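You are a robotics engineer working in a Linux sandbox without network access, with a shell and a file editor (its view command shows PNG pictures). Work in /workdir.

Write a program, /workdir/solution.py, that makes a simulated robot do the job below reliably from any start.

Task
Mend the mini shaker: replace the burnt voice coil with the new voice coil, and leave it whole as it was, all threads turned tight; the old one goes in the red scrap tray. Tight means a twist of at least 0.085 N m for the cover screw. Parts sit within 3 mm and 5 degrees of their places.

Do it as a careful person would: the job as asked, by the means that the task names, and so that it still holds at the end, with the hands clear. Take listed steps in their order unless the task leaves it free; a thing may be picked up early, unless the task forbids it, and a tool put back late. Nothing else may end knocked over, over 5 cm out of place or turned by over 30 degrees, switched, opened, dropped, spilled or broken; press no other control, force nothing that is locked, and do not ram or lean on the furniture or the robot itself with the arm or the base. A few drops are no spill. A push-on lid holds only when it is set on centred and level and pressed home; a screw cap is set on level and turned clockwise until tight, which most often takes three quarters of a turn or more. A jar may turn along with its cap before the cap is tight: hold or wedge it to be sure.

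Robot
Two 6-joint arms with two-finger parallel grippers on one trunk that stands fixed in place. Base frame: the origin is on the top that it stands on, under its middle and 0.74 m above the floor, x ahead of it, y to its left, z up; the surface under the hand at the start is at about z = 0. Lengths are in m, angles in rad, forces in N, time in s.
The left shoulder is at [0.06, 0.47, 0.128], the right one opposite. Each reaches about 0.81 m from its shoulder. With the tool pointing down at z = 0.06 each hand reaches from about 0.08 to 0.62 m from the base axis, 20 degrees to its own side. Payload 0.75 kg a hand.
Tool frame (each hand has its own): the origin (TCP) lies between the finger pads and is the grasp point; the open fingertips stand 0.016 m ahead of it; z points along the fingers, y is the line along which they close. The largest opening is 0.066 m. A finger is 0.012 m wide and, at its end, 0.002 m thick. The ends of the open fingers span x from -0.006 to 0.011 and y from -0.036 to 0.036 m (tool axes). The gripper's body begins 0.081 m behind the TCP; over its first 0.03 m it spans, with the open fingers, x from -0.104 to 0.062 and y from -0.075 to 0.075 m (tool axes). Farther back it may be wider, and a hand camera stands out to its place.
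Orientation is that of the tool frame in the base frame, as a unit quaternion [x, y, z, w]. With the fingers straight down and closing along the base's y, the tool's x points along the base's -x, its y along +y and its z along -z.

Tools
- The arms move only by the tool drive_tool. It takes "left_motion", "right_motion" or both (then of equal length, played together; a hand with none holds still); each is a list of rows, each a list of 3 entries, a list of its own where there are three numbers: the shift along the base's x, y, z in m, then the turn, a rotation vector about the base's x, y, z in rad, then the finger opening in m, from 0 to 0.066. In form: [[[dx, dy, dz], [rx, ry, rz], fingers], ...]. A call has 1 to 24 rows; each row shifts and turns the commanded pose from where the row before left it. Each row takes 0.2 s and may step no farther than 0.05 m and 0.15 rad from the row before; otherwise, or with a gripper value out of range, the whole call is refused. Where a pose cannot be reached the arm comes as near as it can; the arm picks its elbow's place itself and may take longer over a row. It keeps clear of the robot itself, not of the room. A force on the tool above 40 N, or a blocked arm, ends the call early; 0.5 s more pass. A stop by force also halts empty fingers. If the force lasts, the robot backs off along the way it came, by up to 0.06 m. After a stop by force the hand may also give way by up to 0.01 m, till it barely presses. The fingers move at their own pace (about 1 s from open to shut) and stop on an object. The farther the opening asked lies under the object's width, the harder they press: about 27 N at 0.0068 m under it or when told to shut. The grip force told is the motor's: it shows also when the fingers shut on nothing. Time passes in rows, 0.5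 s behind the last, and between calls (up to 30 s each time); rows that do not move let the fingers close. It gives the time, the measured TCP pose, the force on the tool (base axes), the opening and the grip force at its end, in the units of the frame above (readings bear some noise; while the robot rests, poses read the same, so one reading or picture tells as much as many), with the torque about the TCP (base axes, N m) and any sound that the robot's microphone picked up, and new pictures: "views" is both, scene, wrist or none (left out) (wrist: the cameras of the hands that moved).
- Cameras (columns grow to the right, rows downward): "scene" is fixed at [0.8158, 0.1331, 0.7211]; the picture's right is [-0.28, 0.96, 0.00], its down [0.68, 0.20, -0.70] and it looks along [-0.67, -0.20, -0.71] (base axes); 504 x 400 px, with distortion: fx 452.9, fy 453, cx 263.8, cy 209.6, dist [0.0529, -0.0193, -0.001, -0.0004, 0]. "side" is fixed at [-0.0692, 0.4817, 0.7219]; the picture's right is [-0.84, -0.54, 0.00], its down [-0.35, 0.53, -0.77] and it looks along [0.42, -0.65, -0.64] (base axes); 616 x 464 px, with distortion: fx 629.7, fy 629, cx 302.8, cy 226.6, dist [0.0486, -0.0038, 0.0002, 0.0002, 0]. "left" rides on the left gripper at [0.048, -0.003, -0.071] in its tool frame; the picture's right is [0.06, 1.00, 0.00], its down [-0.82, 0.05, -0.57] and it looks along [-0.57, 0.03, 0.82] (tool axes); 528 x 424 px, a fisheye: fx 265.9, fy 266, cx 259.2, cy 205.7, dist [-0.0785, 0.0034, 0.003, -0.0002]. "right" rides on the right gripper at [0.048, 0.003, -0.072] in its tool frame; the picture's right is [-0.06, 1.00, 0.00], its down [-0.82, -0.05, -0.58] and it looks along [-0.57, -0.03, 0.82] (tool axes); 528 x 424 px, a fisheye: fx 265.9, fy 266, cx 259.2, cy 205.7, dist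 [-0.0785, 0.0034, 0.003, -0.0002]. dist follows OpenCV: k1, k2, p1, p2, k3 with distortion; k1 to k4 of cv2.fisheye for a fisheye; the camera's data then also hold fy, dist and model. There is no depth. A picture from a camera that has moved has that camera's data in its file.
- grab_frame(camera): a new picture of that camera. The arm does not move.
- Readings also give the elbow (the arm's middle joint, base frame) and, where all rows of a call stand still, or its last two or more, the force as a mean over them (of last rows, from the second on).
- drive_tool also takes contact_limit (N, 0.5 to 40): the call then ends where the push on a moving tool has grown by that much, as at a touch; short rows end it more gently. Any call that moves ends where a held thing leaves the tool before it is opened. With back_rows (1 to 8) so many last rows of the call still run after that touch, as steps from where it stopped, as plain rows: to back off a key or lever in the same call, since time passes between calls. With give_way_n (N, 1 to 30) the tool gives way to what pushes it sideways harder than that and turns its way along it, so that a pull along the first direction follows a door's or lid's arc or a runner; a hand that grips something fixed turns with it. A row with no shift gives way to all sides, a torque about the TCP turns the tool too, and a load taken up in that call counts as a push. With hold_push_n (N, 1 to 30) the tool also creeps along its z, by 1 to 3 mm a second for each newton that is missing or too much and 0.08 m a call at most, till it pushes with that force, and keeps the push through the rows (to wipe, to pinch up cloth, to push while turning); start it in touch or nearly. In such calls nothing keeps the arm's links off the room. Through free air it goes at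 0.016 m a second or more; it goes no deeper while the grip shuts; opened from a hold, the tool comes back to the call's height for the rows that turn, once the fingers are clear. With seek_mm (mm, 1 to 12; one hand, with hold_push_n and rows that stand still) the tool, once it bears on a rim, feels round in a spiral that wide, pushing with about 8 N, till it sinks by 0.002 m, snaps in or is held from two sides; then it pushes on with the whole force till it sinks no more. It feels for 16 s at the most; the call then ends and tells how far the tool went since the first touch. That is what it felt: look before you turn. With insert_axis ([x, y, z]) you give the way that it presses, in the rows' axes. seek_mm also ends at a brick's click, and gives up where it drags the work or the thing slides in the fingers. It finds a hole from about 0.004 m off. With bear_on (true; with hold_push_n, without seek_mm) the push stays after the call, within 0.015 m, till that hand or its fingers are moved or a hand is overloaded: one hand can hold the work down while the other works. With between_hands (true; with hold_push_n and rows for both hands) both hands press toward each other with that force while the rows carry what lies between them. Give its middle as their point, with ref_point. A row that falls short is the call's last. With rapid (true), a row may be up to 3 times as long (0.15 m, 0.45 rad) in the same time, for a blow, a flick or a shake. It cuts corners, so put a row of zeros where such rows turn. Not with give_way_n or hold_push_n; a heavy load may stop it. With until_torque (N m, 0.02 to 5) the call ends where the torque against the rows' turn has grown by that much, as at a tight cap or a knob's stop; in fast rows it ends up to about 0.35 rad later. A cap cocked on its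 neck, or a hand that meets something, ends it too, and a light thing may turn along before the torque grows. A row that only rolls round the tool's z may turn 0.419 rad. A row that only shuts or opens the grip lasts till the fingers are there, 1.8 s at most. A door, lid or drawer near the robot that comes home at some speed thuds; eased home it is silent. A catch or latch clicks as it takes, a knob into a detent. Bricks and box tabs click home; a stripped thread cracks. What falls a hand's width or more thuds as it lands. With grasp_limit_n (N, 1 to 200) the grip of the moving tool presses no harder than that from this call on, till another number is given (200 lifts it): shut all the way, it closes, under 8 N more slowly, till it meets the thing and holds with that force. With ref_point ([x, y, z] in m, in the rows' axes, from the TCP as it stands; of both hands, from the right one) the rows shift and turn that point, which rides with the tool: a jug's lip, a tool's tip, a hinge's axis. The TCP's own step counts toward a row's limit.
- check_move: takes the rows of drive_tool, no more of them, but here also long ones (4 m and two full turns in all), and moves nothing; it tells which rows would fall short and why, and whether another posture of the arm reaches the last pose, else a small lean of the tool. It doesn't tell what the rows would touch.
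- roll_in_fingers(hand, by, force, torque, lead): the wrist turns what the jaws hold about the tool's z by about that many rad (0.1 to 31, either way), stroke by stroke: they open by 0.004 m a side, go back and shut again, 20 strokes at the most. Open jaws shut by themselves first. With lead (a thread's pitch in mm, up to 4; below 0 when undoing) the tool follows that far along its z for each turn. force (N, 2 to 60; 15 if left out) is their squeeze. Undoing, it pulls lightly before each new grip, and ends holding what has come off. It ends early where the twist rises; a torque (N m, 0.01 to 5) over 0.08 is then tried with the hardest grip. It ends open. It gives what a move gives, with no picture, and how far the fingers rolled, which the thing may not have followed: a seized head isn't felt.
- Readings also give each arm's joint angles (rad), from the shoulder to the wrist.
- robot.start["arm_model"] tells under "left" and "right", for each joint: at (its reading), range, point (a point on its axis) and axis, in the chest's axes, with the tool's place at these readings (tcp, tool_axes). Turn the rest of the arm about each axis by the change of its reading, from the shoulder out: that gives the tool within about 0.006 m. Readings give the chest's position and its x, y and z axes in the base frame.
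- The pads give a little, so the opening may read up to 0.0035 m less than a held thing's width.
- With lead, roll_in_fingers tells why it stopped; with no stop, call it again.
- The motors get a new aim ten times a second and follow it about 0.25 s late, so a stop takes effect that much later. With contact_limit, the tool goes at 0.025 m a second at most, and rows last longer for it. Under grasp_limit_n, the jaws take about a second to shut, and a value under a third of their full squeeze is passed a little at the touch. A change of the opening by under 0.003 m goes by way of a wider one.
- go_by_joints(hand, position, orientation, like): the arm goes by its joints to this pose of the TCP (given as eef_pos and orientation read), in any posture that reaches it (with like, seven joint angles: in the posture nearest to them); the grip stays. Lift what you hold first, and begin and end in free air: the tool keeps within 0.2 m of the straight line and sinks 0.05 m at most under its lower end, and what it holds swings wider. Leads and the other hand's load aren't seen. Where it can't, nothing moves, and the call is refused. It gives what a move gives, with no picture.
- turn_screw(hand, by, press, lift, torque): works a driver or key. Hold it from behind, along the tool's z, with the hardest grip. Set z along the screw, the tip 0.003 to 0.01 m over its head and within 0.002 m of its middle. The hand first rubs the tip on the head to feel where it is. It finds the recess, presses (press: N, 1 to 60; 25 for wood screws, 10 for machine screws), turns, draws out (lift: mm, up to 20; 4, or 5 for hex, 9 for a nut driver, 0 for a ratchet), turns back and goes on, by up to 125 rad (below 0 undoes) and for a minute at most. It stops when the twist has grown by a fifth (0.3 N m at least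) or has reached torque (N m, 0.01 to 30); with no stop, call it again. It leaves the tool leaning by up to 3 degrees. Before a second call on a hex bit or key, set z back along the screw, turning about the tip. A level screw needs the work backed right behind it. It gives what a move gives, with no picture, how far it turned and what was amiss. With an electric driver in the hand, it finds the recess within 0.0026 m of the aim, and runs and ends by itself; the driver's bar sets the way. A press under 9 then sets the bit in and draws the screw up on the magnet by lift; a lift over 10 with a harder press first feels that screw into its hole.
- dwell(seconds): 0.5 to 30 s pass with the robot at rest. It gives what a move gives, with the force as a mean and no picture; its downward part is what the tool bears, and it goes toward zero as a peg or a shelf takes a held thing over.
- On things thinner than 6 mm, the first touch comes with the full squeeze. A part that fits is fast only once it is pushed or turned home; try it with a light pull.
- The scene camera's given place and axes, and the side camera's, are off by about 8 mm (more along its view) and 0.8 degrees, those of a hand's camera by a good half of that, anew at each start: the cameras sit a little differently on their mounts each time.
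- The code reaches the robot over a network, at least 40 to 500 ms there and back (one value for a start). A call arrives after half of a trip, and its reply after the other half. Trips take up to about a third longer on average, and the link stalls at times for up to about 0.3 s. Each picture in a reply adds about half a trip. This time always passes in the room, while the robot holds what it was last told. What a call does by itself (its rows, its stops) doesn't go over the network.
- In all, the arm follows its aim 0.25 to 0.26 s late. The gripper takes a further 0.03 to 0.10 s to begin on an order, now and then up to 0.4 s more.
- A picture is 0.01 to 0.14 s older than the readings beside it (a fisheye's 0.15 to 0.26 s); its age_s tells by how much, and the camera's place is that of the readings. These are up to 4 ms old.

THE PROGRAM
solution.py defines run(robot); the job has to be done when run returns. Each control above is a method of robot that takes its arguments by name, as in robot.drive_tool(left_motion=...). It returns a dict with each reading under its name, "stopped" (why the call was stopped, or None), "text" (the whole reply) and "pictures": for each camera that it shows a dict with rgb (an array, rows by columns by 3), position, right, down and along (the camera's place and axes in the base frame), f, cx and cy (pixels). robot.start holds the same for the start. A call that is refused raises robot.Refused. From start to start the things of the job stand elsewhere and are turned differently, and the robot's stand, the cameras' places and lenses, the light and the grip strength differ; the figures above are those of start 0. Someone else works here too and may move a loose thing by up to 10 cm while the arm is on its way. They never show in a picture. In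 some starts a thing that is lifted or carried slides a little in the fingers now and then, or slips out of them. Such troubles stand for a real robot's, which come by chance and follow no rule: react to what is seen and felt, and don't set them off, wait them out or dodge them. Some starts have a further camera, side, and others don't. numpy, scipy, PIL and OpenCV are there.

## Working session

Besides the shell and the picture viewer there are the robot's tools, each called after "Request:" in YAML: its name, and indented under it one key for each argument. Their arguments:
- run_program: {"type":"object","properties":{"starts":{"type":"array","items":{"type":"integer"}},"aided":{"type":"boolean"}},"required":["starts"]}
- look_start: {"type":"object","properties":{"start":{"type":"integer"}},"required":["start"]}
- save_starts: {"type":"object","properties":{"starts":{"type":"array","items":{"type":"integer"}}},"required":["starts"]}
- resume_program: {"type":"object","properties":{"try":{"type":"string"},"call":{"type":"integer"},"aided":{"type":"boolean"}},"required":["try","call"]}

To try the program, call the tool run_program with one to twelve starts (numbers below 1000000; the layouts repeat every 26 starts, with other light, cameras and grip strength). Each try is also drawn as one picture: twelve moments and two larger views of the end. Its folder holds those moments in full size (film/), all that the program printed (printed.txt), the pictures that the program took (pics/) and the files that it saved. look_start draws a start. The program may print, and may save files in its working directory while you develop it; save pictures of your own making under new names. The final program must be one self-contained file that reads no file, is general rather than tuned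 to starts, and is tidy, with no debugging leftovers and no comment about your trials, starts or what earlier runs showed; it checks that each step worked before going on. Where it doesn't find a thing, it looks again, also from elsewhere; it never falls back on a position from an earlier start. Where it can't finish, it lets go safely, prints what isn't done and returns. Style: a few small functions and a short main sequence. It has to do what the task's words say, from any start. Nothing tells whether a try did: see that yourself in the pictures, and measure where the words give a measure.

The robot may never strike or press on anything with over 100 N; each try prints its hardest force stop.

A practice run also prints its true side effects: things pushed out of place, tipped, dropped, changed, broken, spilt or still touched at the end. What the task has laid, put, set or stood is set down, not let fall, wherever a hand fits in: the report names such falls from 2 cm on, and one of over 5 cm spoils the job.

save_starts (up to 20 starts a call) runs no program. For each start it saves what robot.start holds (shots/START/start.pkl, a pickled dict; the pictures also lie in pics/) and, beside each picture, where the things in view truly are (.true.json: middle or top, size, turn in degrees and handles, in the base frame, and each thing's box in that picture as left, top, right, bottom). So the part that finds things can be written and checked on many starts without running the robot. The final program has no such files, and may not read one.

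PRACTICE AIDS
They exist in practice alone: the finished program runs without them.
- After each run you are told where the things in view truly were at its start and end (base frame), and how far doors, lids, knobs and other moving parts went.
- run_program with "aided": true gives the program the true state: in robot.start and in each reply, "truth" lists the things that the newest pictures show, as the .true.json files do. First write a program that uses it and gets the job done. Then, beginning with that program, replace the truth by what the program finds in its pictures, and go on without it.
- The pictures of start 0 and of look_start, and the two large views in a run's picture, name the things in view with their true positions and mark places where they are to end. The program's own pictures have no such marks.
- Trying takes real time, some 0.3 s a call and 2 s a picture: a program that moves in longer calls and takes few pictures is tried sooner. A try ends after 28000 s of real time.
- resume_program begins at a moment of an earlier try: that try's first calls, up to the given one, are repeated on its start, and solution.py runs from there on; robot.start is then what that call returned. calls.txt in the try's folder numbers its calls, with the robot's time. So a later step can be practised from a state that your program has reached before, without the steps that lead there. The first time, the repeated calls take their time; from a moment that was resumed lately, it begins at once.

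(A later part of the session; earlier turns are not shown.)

```bash
cd /workdir/src; cat models.py hand.py
```

```text
# ---------------------------------------------------------------- the things of the job

WHITE, PALE, BLACK, VOID = (.85, .85, .85), (.45, .5, .45), (.19, .18, .19), (.05, .05, .05)
SLATE, NAVY, STEEL, GREY = (.3, .36, .43), (.11, .16, .18), (.78, .76, .74), (.48, .5, .5)
BRASS, DULL_BRASS, COPPER, DULL_COPPER = (.8, .63, .23), (.47, .34, .08), (.86, .58, .24), (.42, .22, .05)
BURNT, SOOT, RED = (.2, .15, .13), (.1, .08, .06), (.62, .26, .22)
ORANGE, DULL_ORANGE, WOOD, DULL_WOOD = (.75, .38, .15), (.5, .22, .07), (.88, .8, .58), (.6, .52, .33)
THERE, FOUND, SURE = 0.45, 0.6, 0.7  # the share of a thing's edges that must show in its place, near that, and anywhere else
SCREW_X, DOWEL_Y, SIDES = 0.044, 0.041, (1, -1)
DECK, HEAD_TOP, KEY_TIP, TAPER = 0.075, 0.0805, 0.008, 0.002  # heights of the cover's flat, a screw's head and the key's tip
HEAD, SHANK = (0.0775, 0.0087), (0.0645, 0.0045, -0.001)  # the two ways to take a screw
HANDLE, SHAFT = (0.1005, 0.0148), (0.049, 0.0045)  # and the key

# The shaker's parts are modelled where they sit in it: z from the bench up, x along the line of the screws.
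BODY = [Slab(0, 0, 0.0601, 0.0601, 0, 0.0083, (BLACK, BLACK)),
        Drum(0, 0, 0.036, 0.008, 0.062, (SLATE, NAVY, VOID), 0.018),
        Drum(0, 0, 0.0362, 0.062, 0.067, (STEEL, NAVY, SOOT), 0.0307),
        Drum(0, 0, 0.0181, 0.008, 0.043, (VOID, VOID)), Drum(0, 0, 0.0108, 0.043, 0.058, (STEEL, VOID))]
BODY += [Drum(s * SCREW_X, 0, 0.0085, 0.008, 0.067, (SLATE, NAVY, VOID), 0.003) for s in SIDES]
BODY += [Drum(s * SCREW_X, 0, 0.0031, 0.008, 0.06, (VOID, VOID)) for s in SIDES]
BODY += [Drum(0, s * DOWEL_Y, 0.007, 0.047, 0.067, (SLATE, NAVY)) for s in SIDES]
COVER = [Drum(0, 0, 0.0361, 0.067, 0.075, (WHITE, PALE, BLACK), 0.0113),
         Drum(0, 0, 0.018, 0.075, 0.091, (WHITE, WHITE, BLACK), 0.0113)]
COVER += [Drum(s * SCREW_X, 0, 0.00925, 0.067, 0.075, (WHITE, PALE)) for s in SIDES]
COVER += [Drum(0, s * DOWEL_Y, 0.0071, 0.067, 0.073, (WHITE, PALE)) for s in SIDES]
SCREW = [Drum(0, 0, 0.0048, 0.075, HEAD_TOP, (VOID, VOID)), Drum(0, 0, 0.0026, 0.0607, 0.075, (VOID, VOID))]
RING = [Drum(0, 0, 0.0291, 0.062, 0.0668, (BRASS, DULL_BRASS, DULL_BRASS), 0.0239),
        Drum(0, 0, 0.0101, 0.062, 0.0823, (BRASS, DULL_BRASS, SOOT), 0.0067)]
RING += [Slab(0.017, 0, 0.0075, 0.003, 0.062, 0.0665, (BRASS, DULL_BRASS), k * np.pi / 3) for k in range(6)]
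TRAY = [Slab(0, 0, 0.069, 0.054, 0, 0.004, (RED, RED))]
TRAY += [Slab(s * 0.0675, 0, 0.0025, 0.055, 0, 0.03, (RED, RED)) for s in SIDES]
TRAY += [Slab(0, s * 0.0525, 0.07, 0.0025, 0, 0.03, (RED, RED)) for s in SIDES]
KEY = [Bar(0.1008, (0.036, 0.008, 0.0092), 0.0056, ORANGE), Drum(0, 0, 0.0069, 0.073, 0.097, (ORANGE, DULL_ORANGE)),
       Drum(0, 0, 0.0026, KEY_TIP + TAPER, 0.09, (VOID, VOID))]
HOLDER = [Drum(0, 0, 0.012, 0.008, 0.04, (WOOD, DULL_WOOD, SOOT), 0.0034), Drum(0, 0, 0.0035, 0.008, 0.02, (SOOT, SOOT)),
          Backdrop(0, 0, 0.035, 0, 0.008, (GREY, GREY))]


def coil_shape(light, dull, stem):
    return [Drum(0, 0, 0.0162, 0.045, 0.058, (light, dull)), Drum(0, 0, 0.0145, 0.043, 0.05, (dull, dull)),
            Drum(0, 0, 0.0145, 0.05, 0.0625, (light, light)), Drum(0, 0, 0.0059, 0.0625, 0.1035, (light, stem))]


def warm(least, most):
    """A test for the strong colours between two hues, where 0 is red and 1 is yellow."""
    def test(rgb):
        red, green, blue = np.moveaxis(rgb, -1, 0)
        hue = (green - blue) / np.maximum(red - blue, 1e-3)
        return (hue > least) & (hue < most) & (red - blue > 0.25 * (red + blue + 0.1))
    return test


def wooden(rgb):
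    red, green, blue = np.moveaxis(rgb, -1, 0)
    return (red - blue > 0.07 * (red + blue + 0.1)) & (green > 0.45 * blue + 0.55 * red) & (green < 1.03 * red)


def dark(rgb):
    return (rgb.max(-1) < 0.45) & (rgb[..., 0] < rgb[..., 1] + 0.1)


def white(rgb):
    return (rgb.min(-1) > 0.62) & (rgb[..., 1] < 1.07 * np.maximum(rgb[..., 0], rgb[..., 2]))


class Placed:
    """A frame that rides on its carrier: a hand, a thing, or (None) the bench."""

    def __init__(self, local=None, carrier=None):
        self.local, self.carrier = local, carrier

    @property
    def at(self):
        if self.local is None or self.carrier is None:
            return self.local
        return None if self.carrier.at is None else self.carrier.at @ self.local

    def on(self, carrier):
        """Its frame within that of the carrier, if it rides on that; else None."""
        if self is carrier:
            return np.eye(4)
        if self.carrier is carrier:
            return self.local
        below = self.carrier.on(carrier) if isinstance(self.carrier, Placed) else None
        return None if below is None else below @ self.local

    def set(self, frame, carrier=None):
        local = frame if carrier is None else inv(carrier.at) @ frame
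        self.local, self.carrier = pose(local[:3, 3], rot(rotvec(local))), carrier


class Thing(Placed):
    """foot and top are heights in its model; it looks the same after a turn by period (0: after any turn).

    It meets its seat at gate above its place there.
    """

    def __init__(self, name, solids, colour, foot, top, period=0.0, pinch=0.0, width=0.0, gate=0.0):
        super().__init__()
        self.name, self.solids, self.fallen, self.colour, self.period = name, solids, solids, colour, period
        self.foot, self.top, self.middle = foot, top, (foot + top) / 2
        self.gate = gate
        self.scoop, self.pitches = 0.7, (-1.25, 0.82)  # the tool's best pitch for taking it lying, and those that keep it in view
        self.take_at(pinch, width)
        self.skin = np.vstack([solid.edges(UP, 0.004)[0] for solid in solids])
        self.radius = np.hypot(*self.skin[:, :2].T).max()
        self.rests = [self.resting(0.0)]
        self.stances = [upright(UP * level, yaw) @ self.rests[0] for level in ([0, foot, foot + gate] if gate else [0])
                        for yaw in np.arange(0, max(period - 0.01, 0.01), np.pi / 12)]

    def take_at(self, pinch, width, room=0.003):
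        """The fingers take it at the height pinch, where it is so wide, if they have that much room around them."""
        self.pinch, self.width, self.room, self.opening = pinch, width, room, width + np.clip(width, 0.007, 0.018)

    def resting(self, tilt, yaw=0.0):
        """Its pose at that tilt, on the bench and with its middle over the origin."""
        frame = pose(turn=rot([0, tilt, 0])) @ upright(-UP * self.middle, yaw)
        return raised(frame, -self.bottom(frame))

    def may_lie(self, tilt, yaw=0.0, levels=(0.0,)):
        self.rests.append(self.resting(tilt, yaw))
        self.stances += [upright(UP * level, k * np.pi / 12) @ self.rests[-1] for level in levels for k in range(24)]
        return self

    def bottom(self, frame):
        """The height of its lowest point, at frame."""
        return apply(frame, self.skin)[:, 2].min()

    def point(self, height=None):
        """The point of its axis at that height, or its middle."""
        return apply(self.at, UP * (self.middle if height is None else height))

    def beneath(self, point):
        return np.hypot(*(point - self.point())[:2]) < 0.037

    @property
    def stance(self):
        """Its pose over the origin, resting the way up that it is now."""
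        return max(self.rests, key=lambda rest: rest[2, :3] @ self.at[2, :3])


def tilt_of(frame):
    return np.arccos(np.clip(frame[2, 2], -1, 1))


def lies(frame):
    return tilt_of(frame) > 1


def voice_coil(name, light, dull, colour):
    coil = Thing(name, coil_shape(light, dull, dull), colour, 0.043, 0.103, pinch=0.085, width=0.0107, gate=0.0165)
    coil.fallen, coil.opening = coil_shape(light, dull, light), 0.029
    return coil.may_lie(1.795)


def hex_key():
    key = Thing("hex key", KEY, warm(0.2, 0.6), KEY_TIP, 0.11, np.pi, *HANDLE, gate=0.032)
    key.stances = [upright(UP * level, yaw) for level in (0, HEAD_TOP - 0.004 - KEY_TIP) for yaw in np.arange(12) * np.pi / 12]
    key.scoop, key.pitches = -0.5, (-0.55, 1.15)
    return key.may_lie(1.57, np.pi / 2).may_lie(1.21)


def cover_screw():
    return Thing("cover screw", SCREW, dark, 0.06, HEAD_TOP, 0.0, *HEAD, gate=0.009).may_lie(1.43, 0.0, (0.0, DECK))


def patches(view, colour, others):
    """The convex outlines of the patches of a colour that the other things don't account for, singly and in close groups."""
    mask, hulls = colour(cv2.blur(view.rgb, (3, 3))) & ~view.hidden, {}
    known = np.zeros_like(mask)
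    known[mask] = colour(trace(others, view.rays(np.argwhere(mask)[:, ::-1]))[1])
    mask &= ~ndimage.binary_dilation(known, iterations=2)
    for spread in (1, 7):
        labels = ndimage.label(ndimage.binary_dilation(mask, iterations=spread))[0] * mask
        for label, pixels in ndimage.value_indices(labels, ignore_value=0).items():
            hull = cv2.convexHull(np.float32(pixels[::-1]).T.copy())
            if cv2.contourArea(hull) > 40:
                hulls[hull.tobytes()] = hull
    return hulls.values()


def guesses(view, thing, others):
    """Poses in which the thing, in one of its stances, would just cover a patch of its colour; the best first."""
    skin = np.vstack([solid.edges(UP, 0.006)[0] for solid in thing.solids if thing.colour(np.array(solid.tones[0]))])
    found = []

    def middle(hull):
        moments = cv2.moments(hull)
        return view.on_level(np.array([moments["m10"], moments["m01"]]) / max(moments["m00"], 1), level)

    for patch, stance in product(patches(view, thing.colour, others), thing.stances):
        level = apply(stance, skin)[:, 2].mean()
        frame = pose(middle(patch) * [1, 1, 0]) @ stance
        for _ in range(3):
            drawn = cv2.convexHull(np.float32(view.project(apply(frame, skin))))
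            frame = pose(middle(patch) - middle(drawn)) @ frame
        common = cv2.intersectConvexConvex(patch, drawn)[0]
        found.append((common / (cv2.contourArea(patch) + cv2.contourArea(drawn) - common), frame))
    return [frame for overlap, frame in sorted(found, key=lambda entry: -entry[0]) if overlap > 0.55]


# ---------------------------------------------------------------- one hand

WIDE = 0.066
FIRM, STRETCH = 0.565, 0.602  # how far the wrist is taken from the shoulder for fine work, and at most
BENT, STRAIGHT = 0.3, 0.12  # how far the wrist is kept bent in plans, and at least; a straight one can't be steered
FINGER = np.array([[.03, .05, -.028], [.01718, .0212, -.0285], [.00853, .00033, .01647], [-.00131, -.00008, .01544],
                   [-.02719, .00722, -.05456]])  # a shut finger's outline as the camera sees it, in the tool frame
GIRTH = np.array([[-.0165, -.002, .009, .003], [.028, -.018, .018, .022],
                  [.06, -.028, .03, .045]])  # a finger, so far behind the TCP: its least x, most x and thickness
BOXES = np.array([[[-.03, -.075, -.095], [.03, .075, -.06]], [[-.104, -.028, -.15], [.03, .028, -.081]],
                  [[0, -.02, -.1], [.065, .02, -.058]]])  # the fingers' rail, the wrist with its bracket, and the camera
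BULK = np.vstack([FINGER[2:4]] + [[x, 0, z] for box in BOXES for x in box[:, 0] for z in box[:, 2]])
PAD = np.array([0.003, 0.0, 0.009])  # the point between the pads that is put on a thing
TIPS = np.array([0.0033, 0.0, 0.016])
SHOULDER, ROLL = np.eye(6)[[1, 5]]
NOISE = np.repeat([0.03, 3.0], 3)  # the variance of a pose's reading, over that of a joint's
TOUCH = 6.0  # a push that the joints' friction alone seldom shows
PLAY = np.array([0.001, 0.0115, 0.006, 0.0, 0.0, 0.0])  # half the joints' dead bands


class Trouble(Exception):
    pass


class Hand:
    """An arm with its camera. Poses are true ones: the readings, corrected by what the camera has seen."""

    def __init__(self, robot, side):
        self.robot, self.side = robot, side
        self.chain = Chain(robot.start, side)
        self.offsets, self.fix = np.zeros(6), np.eye(4)
        self.wrist = apply(inv(self.chain.tool), self.chain.points[4])
        self.sag, self.play, self.grip = np.zeros(6), PLAY, WIDE
        self.pitch = 0.0  # the tool's, when it last took a thing
        self.barred = []  # poses in which the robot's own body has been in the way
        self.read(robot.start)
        self.command = self.chain.forward(self.q)
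        self.mount = self.told_mount = inv(self.command) @ View(robot.start["pictures"][side]).frame
        self.mounts = []  # what each picture says of the mount, until the hand is calibrated

    def read(self, reply):
        self.width = reply[self.side + "_gripper_width"]
        self.q = np.array(reply[self.side + "_joint angles"])[self.chain.used]
        tool, jacobian = self.chain.jacobian(self.q)
        self.push = reply[self.side + "_contact_force"][2]  # upward
        self.twist = -tool[:3, 2] @ reply[self.side + "_wrist_torque"]  # against a clockwise turn
        told = pose(reply[self.side + "_eef_pos"], Rotation.from_quat(reply[self.side + "_orientation"]).as_matrix())
        self.q += jacobian.T @ np.linalg.solve(jacobian @ jacobian.T + np.diag(NOISE), gap(told, tool))
        return reply

    @property
    def at(self):
        return self.fix @ self.chain.forward(self.q + self.offsets)

    @property
    def slack(self):
        """How far each joint's command is ahead of the joint, its sag aside."""
        return self.chain.inverse(self.command, self.q) - self.q - self.sag

    def heading(self, point):
        return np.arctan2(*(np.asarray(point) - self.chain.shoulder)[1::-1])

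    def outward(self, point):
        """The axis about which the fingers swing away from the shoulder there."""
        return rot(UP * self.heading(point)) @ [0, -1, 0]

    def distance(self, point):
        return np.hypot(*(np.asarray(point) - self.chain.shoulder)[:2])

    def joints_for(self, target, seed=None, stretch=STRETCH, bend=STRAIGHT):
        """The joint readings at which the tool is truly at target, or None if it can't get there."""
        target = inv(self.fix) @ target
        if np.linalg.norm(apply(target, self.wrist) - self.chain.shoulder) > stretch:
            return None
        if seed is None:
            seed = np.array([self.heading(target[:3, 3]) * self.chain.axes[0, 2], 0.3, 1.1, 0.0, 1.6, 0.0])
        q = self.chain.inverse(target, seed + self.offsets)
        if np.abs(gap(target, self.chain.forward(q))).max() > 1e-5 or q[4] < bend:
            return None
        q = wrap(q - self.offsets)
        return q if (q > self.chain.limits[:, 0] + 0.04).all() and (q < self.chain.limits[:, 1] - 0.04).all() else None

    def reaches(self, *targets, stretch=STRETCH):
        return all(self.joints_for(target, None, stretch, BENT) is not None for target in targets) and not any(
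            (np.abs(gap(*pair)) < np.repeat([0.03, 0.15], 3)).all() for pair in product(targets, self.barred))

    def leaning(self, target, pivot=None, stretch=STRETCH):
        """Target, leant outward about pivot as little as the arm needs to get there; None if that is too much."""
        pivot = target[:3, 3] if pivot is None else pivot
        leant = (turned(target, pivot, self.outward(pivot) * lean) for lean in np.arange(0, 0.8, 0.025))
        return next((frame for frame in leant if self.reaches(raised(frame, 0.004), frame, stretch=stretch)), None)

    def jump(self, q):
        """Goes by the joints, which also makes the commanded pose a known one."""
        target = self.chain.forward(q)
        self.read(self.robot.go_by_joints(hand=self.side, position=target[:3, 3].tolist(), like=np.insert(q, 2, 0.0).tolist(),
                                          orientation=Rotation.from_matrix(target[:3, :3]).as_quat().tolist()))
        self.command = target

    def drive(self, steps, grip=None, **options):
        self.grip = self.grip if grip is None else grip
        rows = [[step[:3].tolist(), step[3:].tolist(), float(self.grip)] for step in steps]
        reply = self.read(self.robot.drive_tool(**{self.side + "_motion": rows}, **options))
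        if reply["stopped"] or "out of reach" in reply["text"]:
            self.command = self.chain.forward(self.q + self.sag)
            self.barred += [self.at] * ("the robot's body" in reply["text"])
            raise Trouble(f"the {self.side} hand was {reply['stopped'] or 'at the end of its reach'}")
        for step in steps:
            self.command = nudge(self.command, step)

    def send(self, aims, grip=None, **options):
        """Commands the joints along aims."""
        frames = [self.command] + [self.chain.forward(q + self.sag) for q in aims]
        self.drive([gap(after, before) for before, after in zip(frames, frames[1:])], grip, **options)

    def roll(self, angle, **options):
        """Rolls the tool round the middle of the fingertips, which the wrist keeps in its place."""
        aims, count = [self.q + self.slack], int(np.ceil(abs(angle) / 0.41))
        place = apply(self.chain.forward(aims[0]), TIPS)
        for _ in range(count):
            q = aims[-1] + ROLL * self.chain.handed * angle / count
            tool, points, axes = self.chain.links(q)
            tips = apply(tool, TIPS)
            q[3:5] += np.linalg.lstsq(np.cross(axes, tips - points)[3:5].T, place - tips, rcond=None)[0]
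            aims.append(q)
        self.send(aims[1:], rapid=True, **options)

    def open_to(self, grip):
        self.drive([np.zeros(6)], grip)
        return self.width

    def move(self, target, stride=0.03, grip=None, free=True, wiggle=True):
        """A straight move, with each joint's dead band taken up first. Through free air, it learns the joints' sag."""
        goal = None if target is None else self.joints_for(target)
        if goal is None:
            raise Trouble(f"a place is out of the {self.side} hand's reach")
        begin, roll = self.at, ROLL * (goal - self.q)
        whole = gap(self.fix @ self.chain.forward(goal - roll + self.offsets), begin)
        count = int(1 + max(np.linalg.norm(whole[:3]) / stride, (np.linalg.norm(whole[3:]) + abs(roll[5])) / 0.11))
        path, aims, slack = [self.q], [], self.slack
        for k in range(1, count + 1):
            q = self.joints_for(nudge(begin, whole * k / count), path[-1] - roll * (k - 1) / count)
            path.append(path[-1] + (goal - path[-1]) / (count + 1 - k) if q is None else q + roll * k / count)
            change = path[-1] - path[-2]
            slack = np.where(np.abs(change) > 0.0006 / count, np.sign(change) * self.play, np.clip(slack, -self.play, self.play))
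            aims += [path[0] + slack] * (k == 1) + [path[-1] + slack]
        aims += [aims[-1] + 0.03 * ROLL, aims[-1]] * wiggle
        for first in range(0, len(aims), 24):
            self.send(aims[first:first + 24], grip)
        if free and self.push > 2 * TOUCH:
            raise Trouble(f"the {self.side} hand has met something")
        if free:
            self.learn(self.q - path[0], slack)

    def learn(self, change, slack):
        """Puts the dead bands right after a move: a long one shifts them, a short one only the edge that it met."""
        moved = (np.sign(change) == np.sign(slack)) & (np.abs(change) > 0.003)
        side = np.sign(np.where(moved, slack, self.slack))
        error = self.slack - np.where(moved, slack, np.clip(self.slack, -self.play, self.play))
        if np.abs(change[1:3]).max() > 0.1:
            self.sag = self.sag + error
        else:
            self.sag, self.play = self.sag + error / 2, np.clip(self.play + side * error / 2, 0, 2 * PLAY)

    def relax(self, grip=None):
        self.send([self.q], grip)

    def trim(self, target):
        """Takes out a small sideways miss with the wrist alone, whose joints have next to no dead band."""
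        weight = np.array([1, 1, 0.1, 0.02, 0.02, 0.02])
        jacobian = self.chain.jacobian(self.q + self.offsets)[1][:, 3:] * weight[:, None]
        aim = self.q + np.r_[0, 0, 0, np.linalg.lstsq(jacobian, gap(target, self.at) * weight, rcond=None)[0]]
        self.send([aim, aim + 0.03 * ROLL, aim])
        self.sag[3:] += self.slack[3:]

    def settle(self, target, aside=0.0004, height=0.001, tries=7):
        for _ in range(tries):
            miss = gap(target, self.at)
            if abs(miss[2]) > height or np.hypot(*miss[:2]) > 0.003 or np.linalg.norm(miss[3:]) > 0.02:
                self.move(target, 0.01)
            elif np.hypot(*miss[:2]) > aside or np.abs(self.slack).max() > 0.005:
                self.trim(target)
            else:
                break

    def arched(self, target, height):
        """Target, raised by the shoulder joint alone."""
        point = target[:3, 3]
        return turned(target, self.chain.shoulder, self.outward(point) * height / self.distance(point))

    def lower(self, target):
        """Sinks towards target in short steps, till it is held up or is well past.

        The first steps are made by the shoulder joint alone, which keeps the line best.
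        """
        left = lambda: self.at[2, 3] - target[2, 3]
        begin, lever = self.q, self.chain.jacobian(self.q)[1][2, 1]
        top = height = left()
        while left() > -0.002 and left() - height < (0.0015 if self.push > TOUCH else 0.009):
            height = min(height, left()) - 0.002
            if top - left() < 0.006:
                aim = begin + SHOULDER * ((height - top) / lever - np.sign(lever) * self.play)
                self.send([aim, aim + 0.03 * ROLL, aim])
            else:
                self.move(raised(target, height), free=False)

    def fingers(self, opening=None):
        """The two fingers' outlines in the tool frame."""
        half = FINGER + [0, (self.width if opening is None else opening) / 2, 0]
        return [half * [1, sign, 1] for sign in (-1, 1)]

    def look(self):
        view = View(self.robot.grab_frame(camera=self.side)["pictures"][self.side])
        if self.mounts is not None:
            self.mounts.append(self.find_mount(view))
            self.mount = max(self.mounts, key=lambda found: found[1])[0]
        return self.mask(view)

    def mask(self, view):
        """Gives the picture its true pose, and marks what the fingers hide."""
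        view.frame = self.at @ self.mount
        cover = np.zeros(view.hidden.shape, np.uint8)
        for finger, edge in zip(self.fingers(), (-99, 999)):
            line = np.vstack([np.linspace(a, b, 8) for a, b in zip(finger, finger[1:])])
            line = view.pixels(apply(inv(self.mount), line))
            corners = np.vstack([line, [line[-1, 0], 999], [edge, 999], [edge, line[0, 1]]])
            cv2.fillPoly(cover, [np.round(corners).astype(np.int32)], 1)
        view.hidden |= ndimage.binary_dilation(cover, iterations=2)
        return view

    def find_mount(self, view):
        """Where the camera truly sits on the hand, from the open fingers' edges; and the share of them found."""
        runs = [(1, 0.15, 0.92, 14), (2, 0.18, 0.82, 10), (3, 0.04, 0.7, 18)]
        points, along = [], []
        for finger, sign in zip(self.fingers(), (-1, 1)):
            for k, begin, end, count in runs:
                points.append(finger[k] + np.linspace(begin, end, count)[:, None] * (finger[k + 1] - finger[k]))
                along.append(np.tile(sign * unit(finger[k + 1] - finger[k]), (count, 1)))
        points, along, step = np.vstack(points), np.vstack(along), np.zeros(6)
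        seen = lambda step, points: view.pixels(apply(inv(nudge(self.told_mount, step)), points))
        for reach in (32, 20, 12, 6, 3, 2):
            pixels = seen(step, points)
            normals = unit(seen(step, points + 1e-4 * along) - pixels)[:, ::-1] * [1, -1]
            offset, strength = find_edges(view, pixels, normals, np.full((len(points), 3), -0.4), reach)
            misfit = lambda step: np.r_[(((seen(step, points) - pixels) * normals).sum(1) - offset) * (strength > 0.4),
                                        step / np.repeat([0.004, 0.005], 3) * 0.15]
            result = least_squares(misfit, step, loss="cauchy", f_scale=max(0.4, reach / 5), x_scale=1e-3)
            step = result.x
        return nudge(self.told_mount, step), np.mean((strength > 0.4) & (np.abs(result.fun[:-6]) < 0.7))

    def calibrate(self, sightings, anchor):
        """Finds the joints' offsets from sightings (joint readings, pose in the camera's axes) of one level thing.

        With an anchor, the hand's poses are then reckoned so that the thing stands there. Gives the thing's pose.
        """
        middle, sightings = pose(UP * 0.06), [(q, self.mount @ seen) for q, seen in sightings]
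        spot = lambda values: upright([values[6], values[7], 0], values[8])

        def misfit(values):
            misses = [gap(self.chain.forward(q + values[:6]) @ seen @ middle, spot(values) @ middle) for q, seen in sightings]
            return np.r_[(misses / np.repeat([0.0007, 0.006], 3)).ravel(), values[:6] / 0.03]

        first = self.chain.forward(sightings[0][0]) @ sightings[0][1]
        values = least_squares(misfit, np.r_[self.offsets, first[:2, 3], yaw_of(first)], loss="soft_l1", x_scale=0.01).x
        self.offsets = values[:6]
        self.fix = np.eye(4) if anchor is None else anchor @ inv(spot(values))
        return self.fix @ spot(values)
```

```bash
cd /workdir/src; cat bench.py carry.py
```

```text
# ---------------------------------------------------------------- finding things and getting about

ROUGH = np.array([0.012, 0.012, 0.012, 0.06, 0.06, 0.15])  # how far off a pose may be before a picture is fitted
FRESH = np.array([0.005, 0.005, 0.005, 0.02, 0.02, 0.08])
CLOSE = np.array([0.0015, 0.0015, 0.0007, 0.003, 0.003, 0.02])
LEVEL = CLOSE * [1, 1, 0.1, 0.3, 0.3, 1]
SLID = np.array([0.004, 0.0007, 0.003, 0.02, 0.06, 0.03])  # likewise, in the fingers and in the tool's axes
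SLANTED = np.array([0.005, 0.005, 0.005, 0.12, 0.12, 0.12])  # likewise, for a thing that doesn't stand upright
OVER = 0.124  # higher than anything on the bench
LEVELS = np.array([0.0, 0.008, DECK])  # of the mat, the spares board and the cover
BACK = 0.45  # beyond this, the bench is left alone
LOOKOUTS = [(0.2, 0.4), (0.2, 0.13), (0.29, 0.1), (0.37, 0.13), (0.36, 0.34)]  # for the left hand; the first is also its rest
GROUND = np.moveaxis(np.mgrid[0.05:0.6:0.005, -0.6:0.6:0.005, 0:1][..., 0], 0, -1)
POST = np.vstack([Drum(0, 0, 0.115, low, low + 0.02, None).edges(UP, 0.01)[0] for low in np.arange(4) * 0.04])


def vantage(hand, point, distance, swing=0.0, pitch=0.0):
    """A tool pose from which the hand's camera has the point in plain view."""
    back = hand.mount[:3, 3] + max(distance, OVER + 0.089 - point[2]) * np.array([-0.26, 0, 0.966])
    return hand.leaning(hanging(point, hand.heading(point) + swing, pitch) @ pose(-back), point)


def lookout(hand, x, y, height=0.25):
    return hanging([x, y * np.sign(hand.chain.shoulder[1]), height])


def along_sight(frame, point, camera, height):
    """The frame, raised by that height along the camera's line of sight to a point of it."""
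    sight = point - camera[:3, 3]
    return pose(sight / sight[2] * height) @ frame


def bare_mat(view):
    """For each cell of GROUND: 1 if it shows as bare mat, -1 if as something else, 0 if not at all."""
    pixels = view.project(GROUND)
    shade = view.sample(pixels, cv2.blur(view.rgb, (4, 4))) / MAT
    plain = (shade.max(-1) < 1.13 * shade.min(-1)) & (shade[..., 1] > np.maximum(0.97 * shade.mean(-1), 0.45))
    return np.where(plain, 1, -1) * (view.shows(pixels) & (view.sample(pixels, view.glare.astype(np.float32)) < 0.5))


class Bench:
    """The two hands, and what they have seen of the things."""

    def __init__(self, robot):
        self.right, self.left = self.hands = [Hand(robot, side) for side in ("right", "left")]
        self.shaker = Thing("shaker", BODY, dark, 0.0, 0.076, np.pi)
        self.cover = Thing("cover", COVER, white, 0.067, 0.091, np.pi, pinch=0.0855, width=0.0355, gate=0.0153)
        self.ring = Thing("flexure ring", RING, warm(0.62, 0.95), 0.062, 0.0823, np.pi / 3, 0.077, 0.0181, gate=0.041)
        self.old_coil = voice_coil("burnt coil", BURNT, SOOT, dark)
        self.new_coil = voice_coil("new coil", COPPER, DULL_COPPER, warm(0.15, 0.9))
        self.tray = Thing("scrap tray", TRAY, warm(-0.3, 0.2), 0.0, 0.03, np.pi)
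        self.key = hex_key()
        self.holder = Thing("key's holder", HOLDER, wooden, 0.0, 0.04)
        self.screws = [cover_screw() for _ in SIDES]
        for part in (self.cover, self.ring, self.old_coil):
            part.local, part.carrier = np.eye(4), self.shaker
        for screw, side in zip(self.screws, SIDES):
            screw.local, screw.carrier = pose([side * SCREW_X, 0, 0]), self.cover
        self.holder.local, self.holder.carrier = np.eye(4), self.key
        self.things = [self.shaker, self.cover, self.ring, self.old_coil, self.new_coil, self.tray, self.key,
                       self.holder] + self.screws
        self.fixtures = np.vstack([GROUND.reshape(-1, 3) - 0.002 * UP, POST * [0.7, 0.7, 1]]
                                  + [POST + hand.chain.shoulder * [1, 1, 0] for hand in self.hands])
        self.busy, self.bare = None, None

    def fit(self, view, thing, frame, spread, axes=np.eye(3)):
        """The thing's pose near frame as the picture has it, and the share of its edges that show there."""
        camera, solids, riders, others = inv(view.frame), thing.fallen if lies(frame) else thing.solids, [], []
        for other in self.things:
            if other is self.cover and other.carrier is thing:
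                solids = solids + other.solids
            elif other.on(thing) is not None:
                riders += [(other.solids, other.on(thing))] * (other is not thing)
            elif other.at is not None:
                others.append((other.solids, camera @ other.at))
        slanted = frame[2, 2] < 0.9 and thing.carrier is None
        centre = inv(frame) @ pose(apply(frame, UP * thing.middle), axes)
        spread = np.maximum(spread, SLANTED) if slanted and thing not in self.screws else spread
        fitted, share = fit_pose(view, solids, camera @ frame, spread, centre, riders, others)
        frame = view.frame @ fitted
        drop = min(LEVELS - thing.bottom(frame), key=abs)
        if slanted and (thing.bottom(frame) < 0 or abs(drop) < 0.006):
            frame = along_sight(frame, apply(frame, UP * thing.middle), view.frame, drop)
        return frame, share

    def track(self, view, thing, spread=FRESH, axes=np.eye(3), sunk=0.0):
        """Whether the thing shows about where it was, or sunk by so much; if so, its pose is put right."""
        frame, share = self.fit(view, thing, raised(thing.at, -sunk), spread, axes)
        found = share > (THERE if np.linalg.norm(apply(frame, UP * thing.middle) - thing.point()) < 0.003 else FOUND)
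        if found:
            thing.set(frame, thing.carrier)
        return found

    def spot(self, view, thing, spread=FRESH):
        """Whether the thing shows anywhere in the picture; if so, its pose is put right."""
        others = [(other.solids, inv(view.frame) @ other.at) for other in self.around(thing)]
        plausible = lambda frame: self.plausible(view, thing, frame, others)
        fits = (self.fit(view, thing, frame, spread) for frame in islice(filter(plausible, guesses(view, thing, others)), 6))
        frame, share = max((fit for fit in fits if plausible(fit[0])), key=lambda fit: fit[1], default=(None, 0))
        if share > FOUND / 2:
            fits = [self.fit(view, thing, frame @ upright((0, 0, 0), yaw), spread) for yaw in {0.0, thing.period / 2}]
            frame, share = max(fits, key=lambda fit: fit[1])
        if share > SURE:
            if thing.period and thing.at is not None and not lies(frame):
                frame = frame @ upright((0, 0, 0), thing.period * round((yaw_of(thing.at) - yaw_of(frame)) / thing.period))
            thing.set(frame)
        return share > SURE

    def plausible(self, view, thing, frame, others):
        """Whether the thing, at frame, would rest on the working part of the bench or on the shaker, and in plain view."""
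        point, seen = apply(frame, UP * thing.middle), inv(view.frame) @ frame
        edges = lambda others: len(outline(view, thing.solids, seen, others)[0])
        return 0.03 < point[0] < 0.52 and abs(point[1]) < 0.6 and min(hand.distance(point) for hand in self.hands) > 0.14 \
            and (thing.bottom(frame) < 0.02 or thing in (self.key, self.shaker) or self.shaker.beneath(point)) \
            and unit(view.frame[:3, 3] - point)[2] > 0.6 and view.shows(view.pixels(apply(seen, thing.skin))).mean() > 0.75 \
            and edges(others) > 0.6 * edges([])

    def around(self, carrier):
        """The things of known place that neither are the carrier nor ride on it."""
        return [thing for thing in self.things if thing.at is not None and thing.on(carrier) is None]

    def held(self, hand):
        return next((thing for thing in self.things if thing.carrier is hand), None)

    def clear(self, tool, taken):
        """Whether a gripper at that pose keeps off everything but the thing that it is open for.

        Its body also has to keep well over whatever lies on the mat, the more so towards the bench's back.
        """
        litter = GROUND[~self.bare]
        litter = np.vstack([litter + 0.012 * UP, litter + np.outer(np.maximum(litter[:, 0] - BACK, 0.03), UP)])
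        points = [apply(thing.at, thing.skin) for thing in self.around(taken) if thing not in self.screws]
        points = apply(inv(tool), np.vstack(points + [self.fixtures]))
        near = np.vstack([points, apply(inv(tool), litter)])
        near = near[np.abs(near).max(-1) < 0.16, None]
        x, y, z = points[np.abs(points[:, 2] + 0.021) < 0.039].T
        least, most, thick = (np.interp(-z, GIRTH[:, 0], column) for column in GIRTH.T[1:])
        beyond = np.abs(y) - taken.opening / 2
        return not (((near > BOXES[:, 0] - 0.004) & (near < BOXES[:, 1] + 0.004)).all(-1).any()
                    or np.any((np.max([least - x, x - most, beyond - thick], 0) < taken.room) & (beyond > -0.012)))

    def go(self, hand, target, grip=None):
        """Takes the hand to target, over whatever stands in the way and with the other hand at rest."""
        if self.busy not in (None, hand):
            self.rest(self.busy)
        self.busy = hand
        if target is None:
            raise Trouble(f"a place is out of the {hand.side} hand's reach")
        step = gap(target, hand.at)
        if np.hypot(*step[:2]) > 0.012 or np.linalg.norm(step[3:]) > 0.2:
            height = self.headroom(hand, target)
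            for frame, opening in ((hand.at, None), (target, grip)):
                if frame[2, 3] < height - 0.003:
                    hand.move(hand.leaning(raised(frame, height - frame[2, 3])), grip=opening, wiggle=False)
        hand.move(target, grip=grip)

    def rest(self, hand):
        self.busy = hand
        self.go(hand, lookout(hand, *LOOKOUTS[0]))
        self.busy = None

    def headroom(self, hand, target):
        """How high the tool has to pass on its way to target."""
        held = self.held(hand)
        bulk = BULK if held is None else np.vstack([BULK, apply(held.local, held.skin)])
        hang = -(bulk @ np.c_[hand.at[2, :3], target[2, :3]]).min()
        if held is None:
            return OVER + hang
        way, top = np.linspace(hand.at[:2, 3], target[:2, 3], 20), 0.04
        sweep = 0.1 + 0.15 * max(abs(hand.at[2, 0]), abs(target[2, 0]))
        for thing in self.around(hand):
            if np.linalg.norm(way - thing.point()[:2], axis=1).min() < thing.radius + sweep:
                top = max(top, thing.point(thing.top)[2])
        return top + 0.02 + hang

    def views(self, hands, heights=(0.25, 0.14)):
        """Pictures from each lookout of these hands in turn."""
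        for height, hand, place in product(heights, hands, LOOKOUTS):
            if height > 0.2 or not self.held(hand):
                self.go(hand, lookout(hand, *place, height), None if self.held(hand) else WIDE)
                yield hand.look()

    def nearest(self, thing):
        """The hands, the one nearest to the thing first."""
        return self.hands if thing.at is None else sorted(self.hands, key=lambda hand: hand.distance(thing.point()))

    def seek(self, thing, views):
        """Goes through the pictures till one shows the thing."""
        if not any(self.spot(view, thing) for view in views):
            raise Trouble(f"the {thing.name} can't be found")

    def inspect(self, thing, hand):
        """A close picture that shows the thing where it was, or near there; None if there is none."""
        for swing in (0.0, 0.9, -0.9, 0.0):
            self.go(hand, vantage(hand, thing.point(thing.top), 0.12 + thing.radius / 2, swing), WIDE)
            view = hand.look()
            if self.track(view, thing):
                return view
            self.spot(view, thing)
        return None

    def find(self, thing, hand=None):
        """Gives a good picture of the thing, seeking it over the bench if it isn't where it was."""
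        lookouts = self.views(self.nearest(thing))
        while thing.at is None or not (close := self.inspect(thing, hand or self.nearest(thing)[0])):
            self.seek(thing, lookouts)
        return close

    def survey(self, *missing):
        """Looks over the whole bench, for these things and for bare mat."""
        votes = 0
        for view in self.views(self.hands, [0.25]):
            votes += bare_mat(view)
            missing = [thing for thing in missing if not self.spot(view, thing)]
        self.bare = (votes > 0) & (GROUND[..., 0] < BACK)

    def wake(self):
        """Finds the shaker, and each hand's own errors from pictures of it."""
        for hand in self.hands:
            hand.offsets, hand.fix = np.zeros(6), np.eye(4)
            hand.jump(hand.joints_for(lookout(hand, *LOOKOUTS[0])))
        if not any(self.spot(view, self.shaker, ROUGH) for view in self.views(self.hands)):
            raise Trouble("the shaker can't be found")
        anchor = None
        for hand in self.nearest(self.shaker):
            anchor = self.calibrate(hand, anchor)

    def calibrate(self, hand, anchor):
        sightings = []
        for stand in [(0.25, 0, 0), (0.26, 0, 0.5), (0.19, 1.2, 0), (0.19, -1.2, 0), (0.16, 0, 0)] * 2:
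            self.go(hand, vantage(hand, self.shaker.point(0.07), *stand), WIDE)
            view = hand.look()
            if (sightings and self.track(view, self.shaker, 2 * FRESH)) or self.spot(view, self.shaker, ROUGH):
                sightings.append((hand.q, inv(view.frame) @ self.shaker.at))
                self.shaker.set(hand.calibrate(sightings, anchor))
            if len(sightings) == 5:
                hand.mounts = None
                return self.shaker.at
        raise Trouble(f"the {hand.side} hand's camera can't make out the shaker")


# ---------------------------------------------------------------- carrying

LIFT, HOVER = 0.052, 0.035  # straight up by these, any part is clear of its seat, and the fingers of any part
FACET = np.pi / 4  # the fingers sit firmest on the cover's boss and the ring's hub at multiples of this from their axes
SWINGS = FACET * np.array([0, 1, -1, 2, -2, 3, -3, 4])
PITCHES = np.arange(8, -6, -1) / 10
SPIRAL = np.array([rot(UP * 2.4 * k) @ [0.0005 * np.sqrt(k) * (k > 1), 0, 0] for k in range(10)])


def bearing(frame):
    """The yaw of a thing at frame; of a lying one, the way that its foot points."""
    return np.arctan2(-frame[1, 2], -frame[0, 2]) if lies(frame) else yaw_of(frame)


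def gripping(thing, frame, swing, pitch):
    """The tool's pose in which the fingers have the thing at frame, turned by swing from its bearing."""
    tool = hanging(apply(frame, UP * thing.pinch), bearing(frame) + swing, pitch) @ pose(-PAD)
    return raised(tool, max(thing.bottom(frame) - apply(tool, FINGER)[:, 2].min(), 0))


def workable(bench, hand, thing, tool, stretch=STRETCH):
    """Whether the hand can come down to that pose, with its fingers open for the thing."""
    return thing.pitches[0] < pitch_of(tool) < thing.pitches[1] and hand.reaches(tool, stretch=stretch) \
        and hand.reaches(raised(tool, LIFT)) and bench.clear(raised(tool, 0.004), thing)


def grasps(hand, thing, frame):
    """The swings at which the fingers fit the thing at frame, the handiest first."""
    if lies(frame):
        return 0.0, np.pi
    swing = hand.heading(frame[:3, 3]) - yaw_of(frame)
    return swing - (wrap(swing, FACET) if thing.period else 0.0) + SWINGS


def plan(bench, thing, start, goal, keep_yaw):
    """The hand, its swing and pitch for taking the thing from start to goal, and the thing's pose there; or None.

    A lying thing that has to end upright is taken with the tool tipped towards its foot, and brought with it tipped back.
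    """
    best = thing.scoop if lies(start) and not lies(goal) else 0.0
    pitches = sorted(PITCHES, key=lambda pitch: abs(pitch - best) + (pitch < 0 and not lies(start)))
    ends = [apply(frame, UP * thing.middle) for frame in (start, goal)]
    hands = sorted(bench.hands, key=lambda hand: max(map(hand.distance, ends)))
    for (stretch, pitch), hand in product(chain(product([FIRM], pitches[:5]), product([STRETCH], pitches)), hands):
        for swing in grasps(hand, thing, start):
            tool = gripping(thing, start, swing, pitch)
            if workable(bench, hand, thing, tool, stretch):
                hold = inv(tool) @ start
                tool = goal @ inv(hold)
                for tool in [tool] if keep_yaw else [facing(tool, ends[1], yaw) for yaw in hand.heading(ends[1]) + SWINGS]:
                    if workable(bench, hand, thing, tool, stretch):
                        return hand, swing, pitch, tool @ hold
    return None


def within_reach(bench, thing):
    return plan(bench, thing, thing.at, thing.at, True) is not None


def holds(hand, thing):
    return hand.width > max(thing.width - 0.004, 0.002)


def check_hold(bench, hand):
    """Looks at how the held thing sits in the fingers, which may all but hide a screw. Gives that picture."""
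    thing, view = bench.held(hand), hand.look()
    for wider, sunk in ((1, 0), (3, 0), (2, 0.007), (2, 0.014)):
        if holds(hand, thing) and (bench.track(view, thing, wider * SLID, hand.at[:3, :3], sunk) or thing in bench.screws):
            return view
    raise Trouble(f"the {thing.name} has slipped in the fingers")


def check_aim(bench, hand, base, spread):
    """Looks at the held thing, and at the base that it is bound for."""
    view = check_hold(bench, hand)
    if base and not bench.track(view, base, spread):
        raise Trouble(f"the {base.name} has been moved")


def pick(bench, hand, thing, tool):
    """Takes the thing and lifts it clear; tool gives the hand's pose for wherever the thing is."""
    bench.go(hand, raised(tool(), HOVER), thing.opening)
    if not bench.track(hand.look(), thing.carrier or thing):
        raise Trouble(f"the {thing.name} has been moved")
    hand.move(raised(tool(), 0.004), 0.01)
    hand.settle(hand.arched(tool(), 0.004 * lies(thing.at)), 0.001, 0.0012)
    if lies(thing.at):
        hand.lower(tool())
        hand.relax()
    if not -0.003 < hand.open_to(0.0) - thing.width < 0.005:
        raise Trouble(f"the fingers missed the {thing.name}")
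    thing.set(thing.at, hand)
    thing.local[1, 3] -= apply(thing.local, UP * thing.pinch)[1]
    taken, hand.pitch = hand.at, pitch_of(hand.at)
    hand.move(raised(taken, 0.02), 0.004, free=False, wiggle=False)
    hand.move(raised(taken, LIFT), 0.01)
    check_hold(bench, hand)


def hover(bench, hand, base, aim):
    """Brings the held thing over the base, following that if it has been moved. aim gives the hand's pose."""
    for _ in range(3):
        bench.go(hand, aim())
        view = check_hold(bench, hand)
        if base is None or bench.track(view, base):
            return
        bench.seek(base, chain([view], bench.views(bench.nearest(base))))
    raise Trouble(f"the {base.name} doesn't show under the hand")


def astray(thing, place):
    """How far the thing's middle is from where it is in that place."""
    return thing.point() - apply(place.at, UP * thing.middle)


def sink(bench, thing, place):
    """Lowers the held thing onto its place. Where it is held up, it is lifted and tried a little aside.

    The key's holder shows only from some way back, and is only as far off as the key's tip finds it to be.
    """
    hand, base, snug = thing.carrier, place.carrier, place.carrier in (bench.shaker, bench.holder)
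    aim = lambda height, aside=np.zeros(3): pose(aside + UP * height) @ place.at @ inv(thing.local)
    shows, gate = base is not bench.holder, thing.gate if snug else 0.001
    hover(bench, hand, base, lambda: aim(LIFT) if shows else aim(gate) @ pose(-HOVER * UP))
    for aside in SPIRAL * (1 if shows else 1.6):
        hand.move(aim(gate + 0.006, aside), 0.01)
        if shows:
            check_aim(bench, hand, base, CLOSE)
        hand.settle(hand.arched(aim(gate, aside), 0.003), 0.0004 if snug else 0.002, 0.0015)
        hand.lower(aim(0, aside))
        hand.relax()
        check_aim(bench, hand, base if shows else None, CLOSE)
        gate = min(gate, left := astray(thing, place)[2])
        if left < (0.008 if base is not bench.shaker else 0.005 if thing in bench.screws else 0.0025):
            return
        if not shows and abs(left - thing.gate) < 0.005:
            base.set(along_sight(base.at, base.point(), hand.at @ hand.mount, left - thing.gate))
    raise Trouble(f"the {thing.name} won't go into its place")


def release(bench, hand):
    """Lets go of what is held and draws the hand back: up, or out from under the key's handle."""
    thing = bench.held(hand)
    thing.set(thing.at)
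    hand.relax(thing.opening)
    hand.move(hand.at @ pose(-HOVER * UP) if thing.pinch == SHAFT[0] else raised(hand.at, HOVER), 0.01)


def put(bench, thing, place):
    hand = thing.carrier
    sink(bench, thing, place)
    release(bench, hand)
    view = hand.look()
    if not (bench.track(view, thing) and sits(bench, view, thing, place)):
        raise Trouble(f"the {thing.name} doesn't sit right")


def sits(bench, view, thing, place):
    """Whether the thing, just seen in that picture, is in its place; in the shaker it rides on that from now on."""
    base = place.carrier
    if np.linalg.norm(astray(thing, place)) > 0.08 or (base in (bench.shaker, bench.tray) and not bench.track(view, base)):
        return False
    miss = astray(thing, place)
    if base is not bench.shaker:
        return np.hypot(*miss[:2]) < 0.04 and abs(miss[2]) < 0.025
    if np.linalg.norm(miss) > 0.0025 or tilt_of(thing.at) > 0.06 or (thing.period and abs(gap(thing.at, place.at)[5]) > 0.06):
        return False
    thing.local, thing.carrier = place.local, base
    return True


def free_spots(bench, thing, hands):
    """Points of bare mat, with room for the thing and within reach of all these hands; the nearest first."""
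    away = lambda point: np.linalg.norm(GROUND[..., :2] - point[:2], axis=-1)
    room = ndimage.distance_transform_edt(bench.bare) * 0.005
    for other in bench.around(thing):
        room = np.minimum(room, away(other.point()) - other.radius - 0.02)
    room -= max(thing.radius, 0.03)
    cost = away(thing.point()) + 4 * np.maximum(0.035 - room, 0)
    for hand in hands:
        cost += 3 * np.maximum(np.abs(away(hand.chain.shoulder) - 0.39) - 0.13, 0)
    cost[(room < 0.005) | (np.abs(GROUND[..., :2] - [0.28, 0]) > [0.14, 0.46]).any(-1)] = np.inf
    for _ in range(30):
        if np.isfinite(cost).any():
            point = GROUND.reshape(-1, 3)[cost.argmin()]
            cost[away(point) < 0.04] = np.inf
            yield point


def set_down(bench, hand):
    """Sets what is held on bare mat by feel, the way up that it was taken or has since swung to."""
    thing, view = bench.held(hand), hand.look()
    swung = [turned(thing.at, thing.point(thing.pinch), angle * hand.at[:3, 1]) for angle in np.linspace(-1.6, 1.6, 9)]
    frame, share = max((bench.fit(view, thing, frame, 3 * SLID, hand.at[:3, :3]) for frame in swung), key=lambda fit: fit[1])
    if share > SURE:
        thing.set(frame, hand)
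    for spot, swing in product(free_spots(bench, thing, [hand]), SWINGS):
        tool = hanging(spot, hand.heading(spot) + swing, hand.pitch)
        tool = pose(spot - apply(tool @ thing.local, UP * thing.middle)) @ tool
        tool = raised(tool, -min(thing.bottom(tool @ thing.local), apply(tool, FINGER)[:, 2].min()))
        if workable(bench, hand, thing, tool):
            bench.go(hand, raised(tool, LIFT))
            hand.lower(raised(tool, -0.01))
            return release(bench, hand)
    raise Trouble(f"there is no room for the {thing.name}")


def transfer(bench, thing, place, keep_yaw=False):
    """Takes the thing to its place with one hand. Gives False if neither hand can."""
    way, planned = plan(bench, thing, thing.at, place.at, keep_yaw), thing.at
    if way is None:
        return False
    hand, swing, pitch, goal = way
    place.set(goal, place.carrier)
    for wanted in filter(None, (place.carrier, thing.carrier or thing)):
        bench.find(wanted, hand)
    if np.abs(apply(thing.at, thing.skin) - apply(planned, thing.skin)).max() > 0.015:
        raise Trouble(f"the {thing.name} has been moved")
    pick(bench, hand, thing, lambda: gripping(thing, thing.at, swing, pitch))
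    put(bench, thing, place)
    return True


def park(bench, thing):
    """Sets the thing aside on the mat."""
    if not any(transfer(bench, thing, Placed(pose(spot) @ thing.stance)) for spot in free_spots(bench, thing, bench.nearest(thing)[:1])):
        raise Trouble(f"there is no room for the {thing.name}")


def lay_out(bench, thing, goal, keep_yaw):
    """Sets the thing on the mat so that a hand can take it on to goal, even if it should shift a little."""
    if not within_reach(bench, thing):
        raise Trouble(f"the fingers can't get at the {thing.name}")
    hands = bench.nearest(thing)[:1] + [min(bench.hands, key=lambda hand: hand.distance(goal[:3, 3]))]
    for spot, yaw in product(free_spots(bench, thing, hands), hands[1].heading(goal[:3, 3]) + SWINGS):
        frames = [upright(spot, yaw + slip) @ thing.stance for slip in (0, 0.2, -0.2)]
        if all(plan(bench, thing, frame, goal, keep_yaw) for frame in frames) and transfer(bench, thing, Placed(frames[0]), True):
            return
    raise Trouble(f"there is no room for the {thing.name}")


def take_off(bench, thing):
    """Sees to it that the part is out of the shaker and on the mat."""
    if thing.carrier is None:
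        bench.find(thing)
    if thing.bottom(thing.at) > 0.02:
        park(bench, thing)


def bring(bench, thing, base, offset=(0, 0, 0)):
    """Puts the thing into its seat or into the tray; by way of the mat, if no hand can do so at once."""
    if base.at is None:
        bench.find(base)
    keep_yaw = thing in (bench.cover, bench.ring)
    for _ in range(4):
        view = None if thing.carrier else bench.find(thing)
        place = Placed(raised(thing.stance, 0.004) if base is bench.tray else pose(offset), base)
        if (view and sits(bench, view, thing, place)) or transfer(bench, thing, place, keep_yaw):
            return
        lay_out(bench, thing, place.at, keep_yaw)
    raise Trouble(f"the {thing.name} can't be brought to the {base.name}")


def recover(bench):
    """After a mishap, takes the busy hand up into free air, and has it set down all but a well-held key."""
    hand = bench.busy
    thing = bench.held(hand)
    if thing and not holds(hand, thing):
        thing.set(thing.at)
    if not bench.held(hand):
        hand.relax(min(hand.width + 0.01, WIDE) if hand.width > 0.003 else None)
    hand.move(hand.leaning(raised(hand.at, LIFT if hand.at[2, 3] < 0.18 else 0.0)), 0.01, free=False)
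    hand.jump(hand.q + hand.sag)
    if bench.held(hand) and thing.pinch != HANDLE[0]:
        set_down(bench, hand)
```

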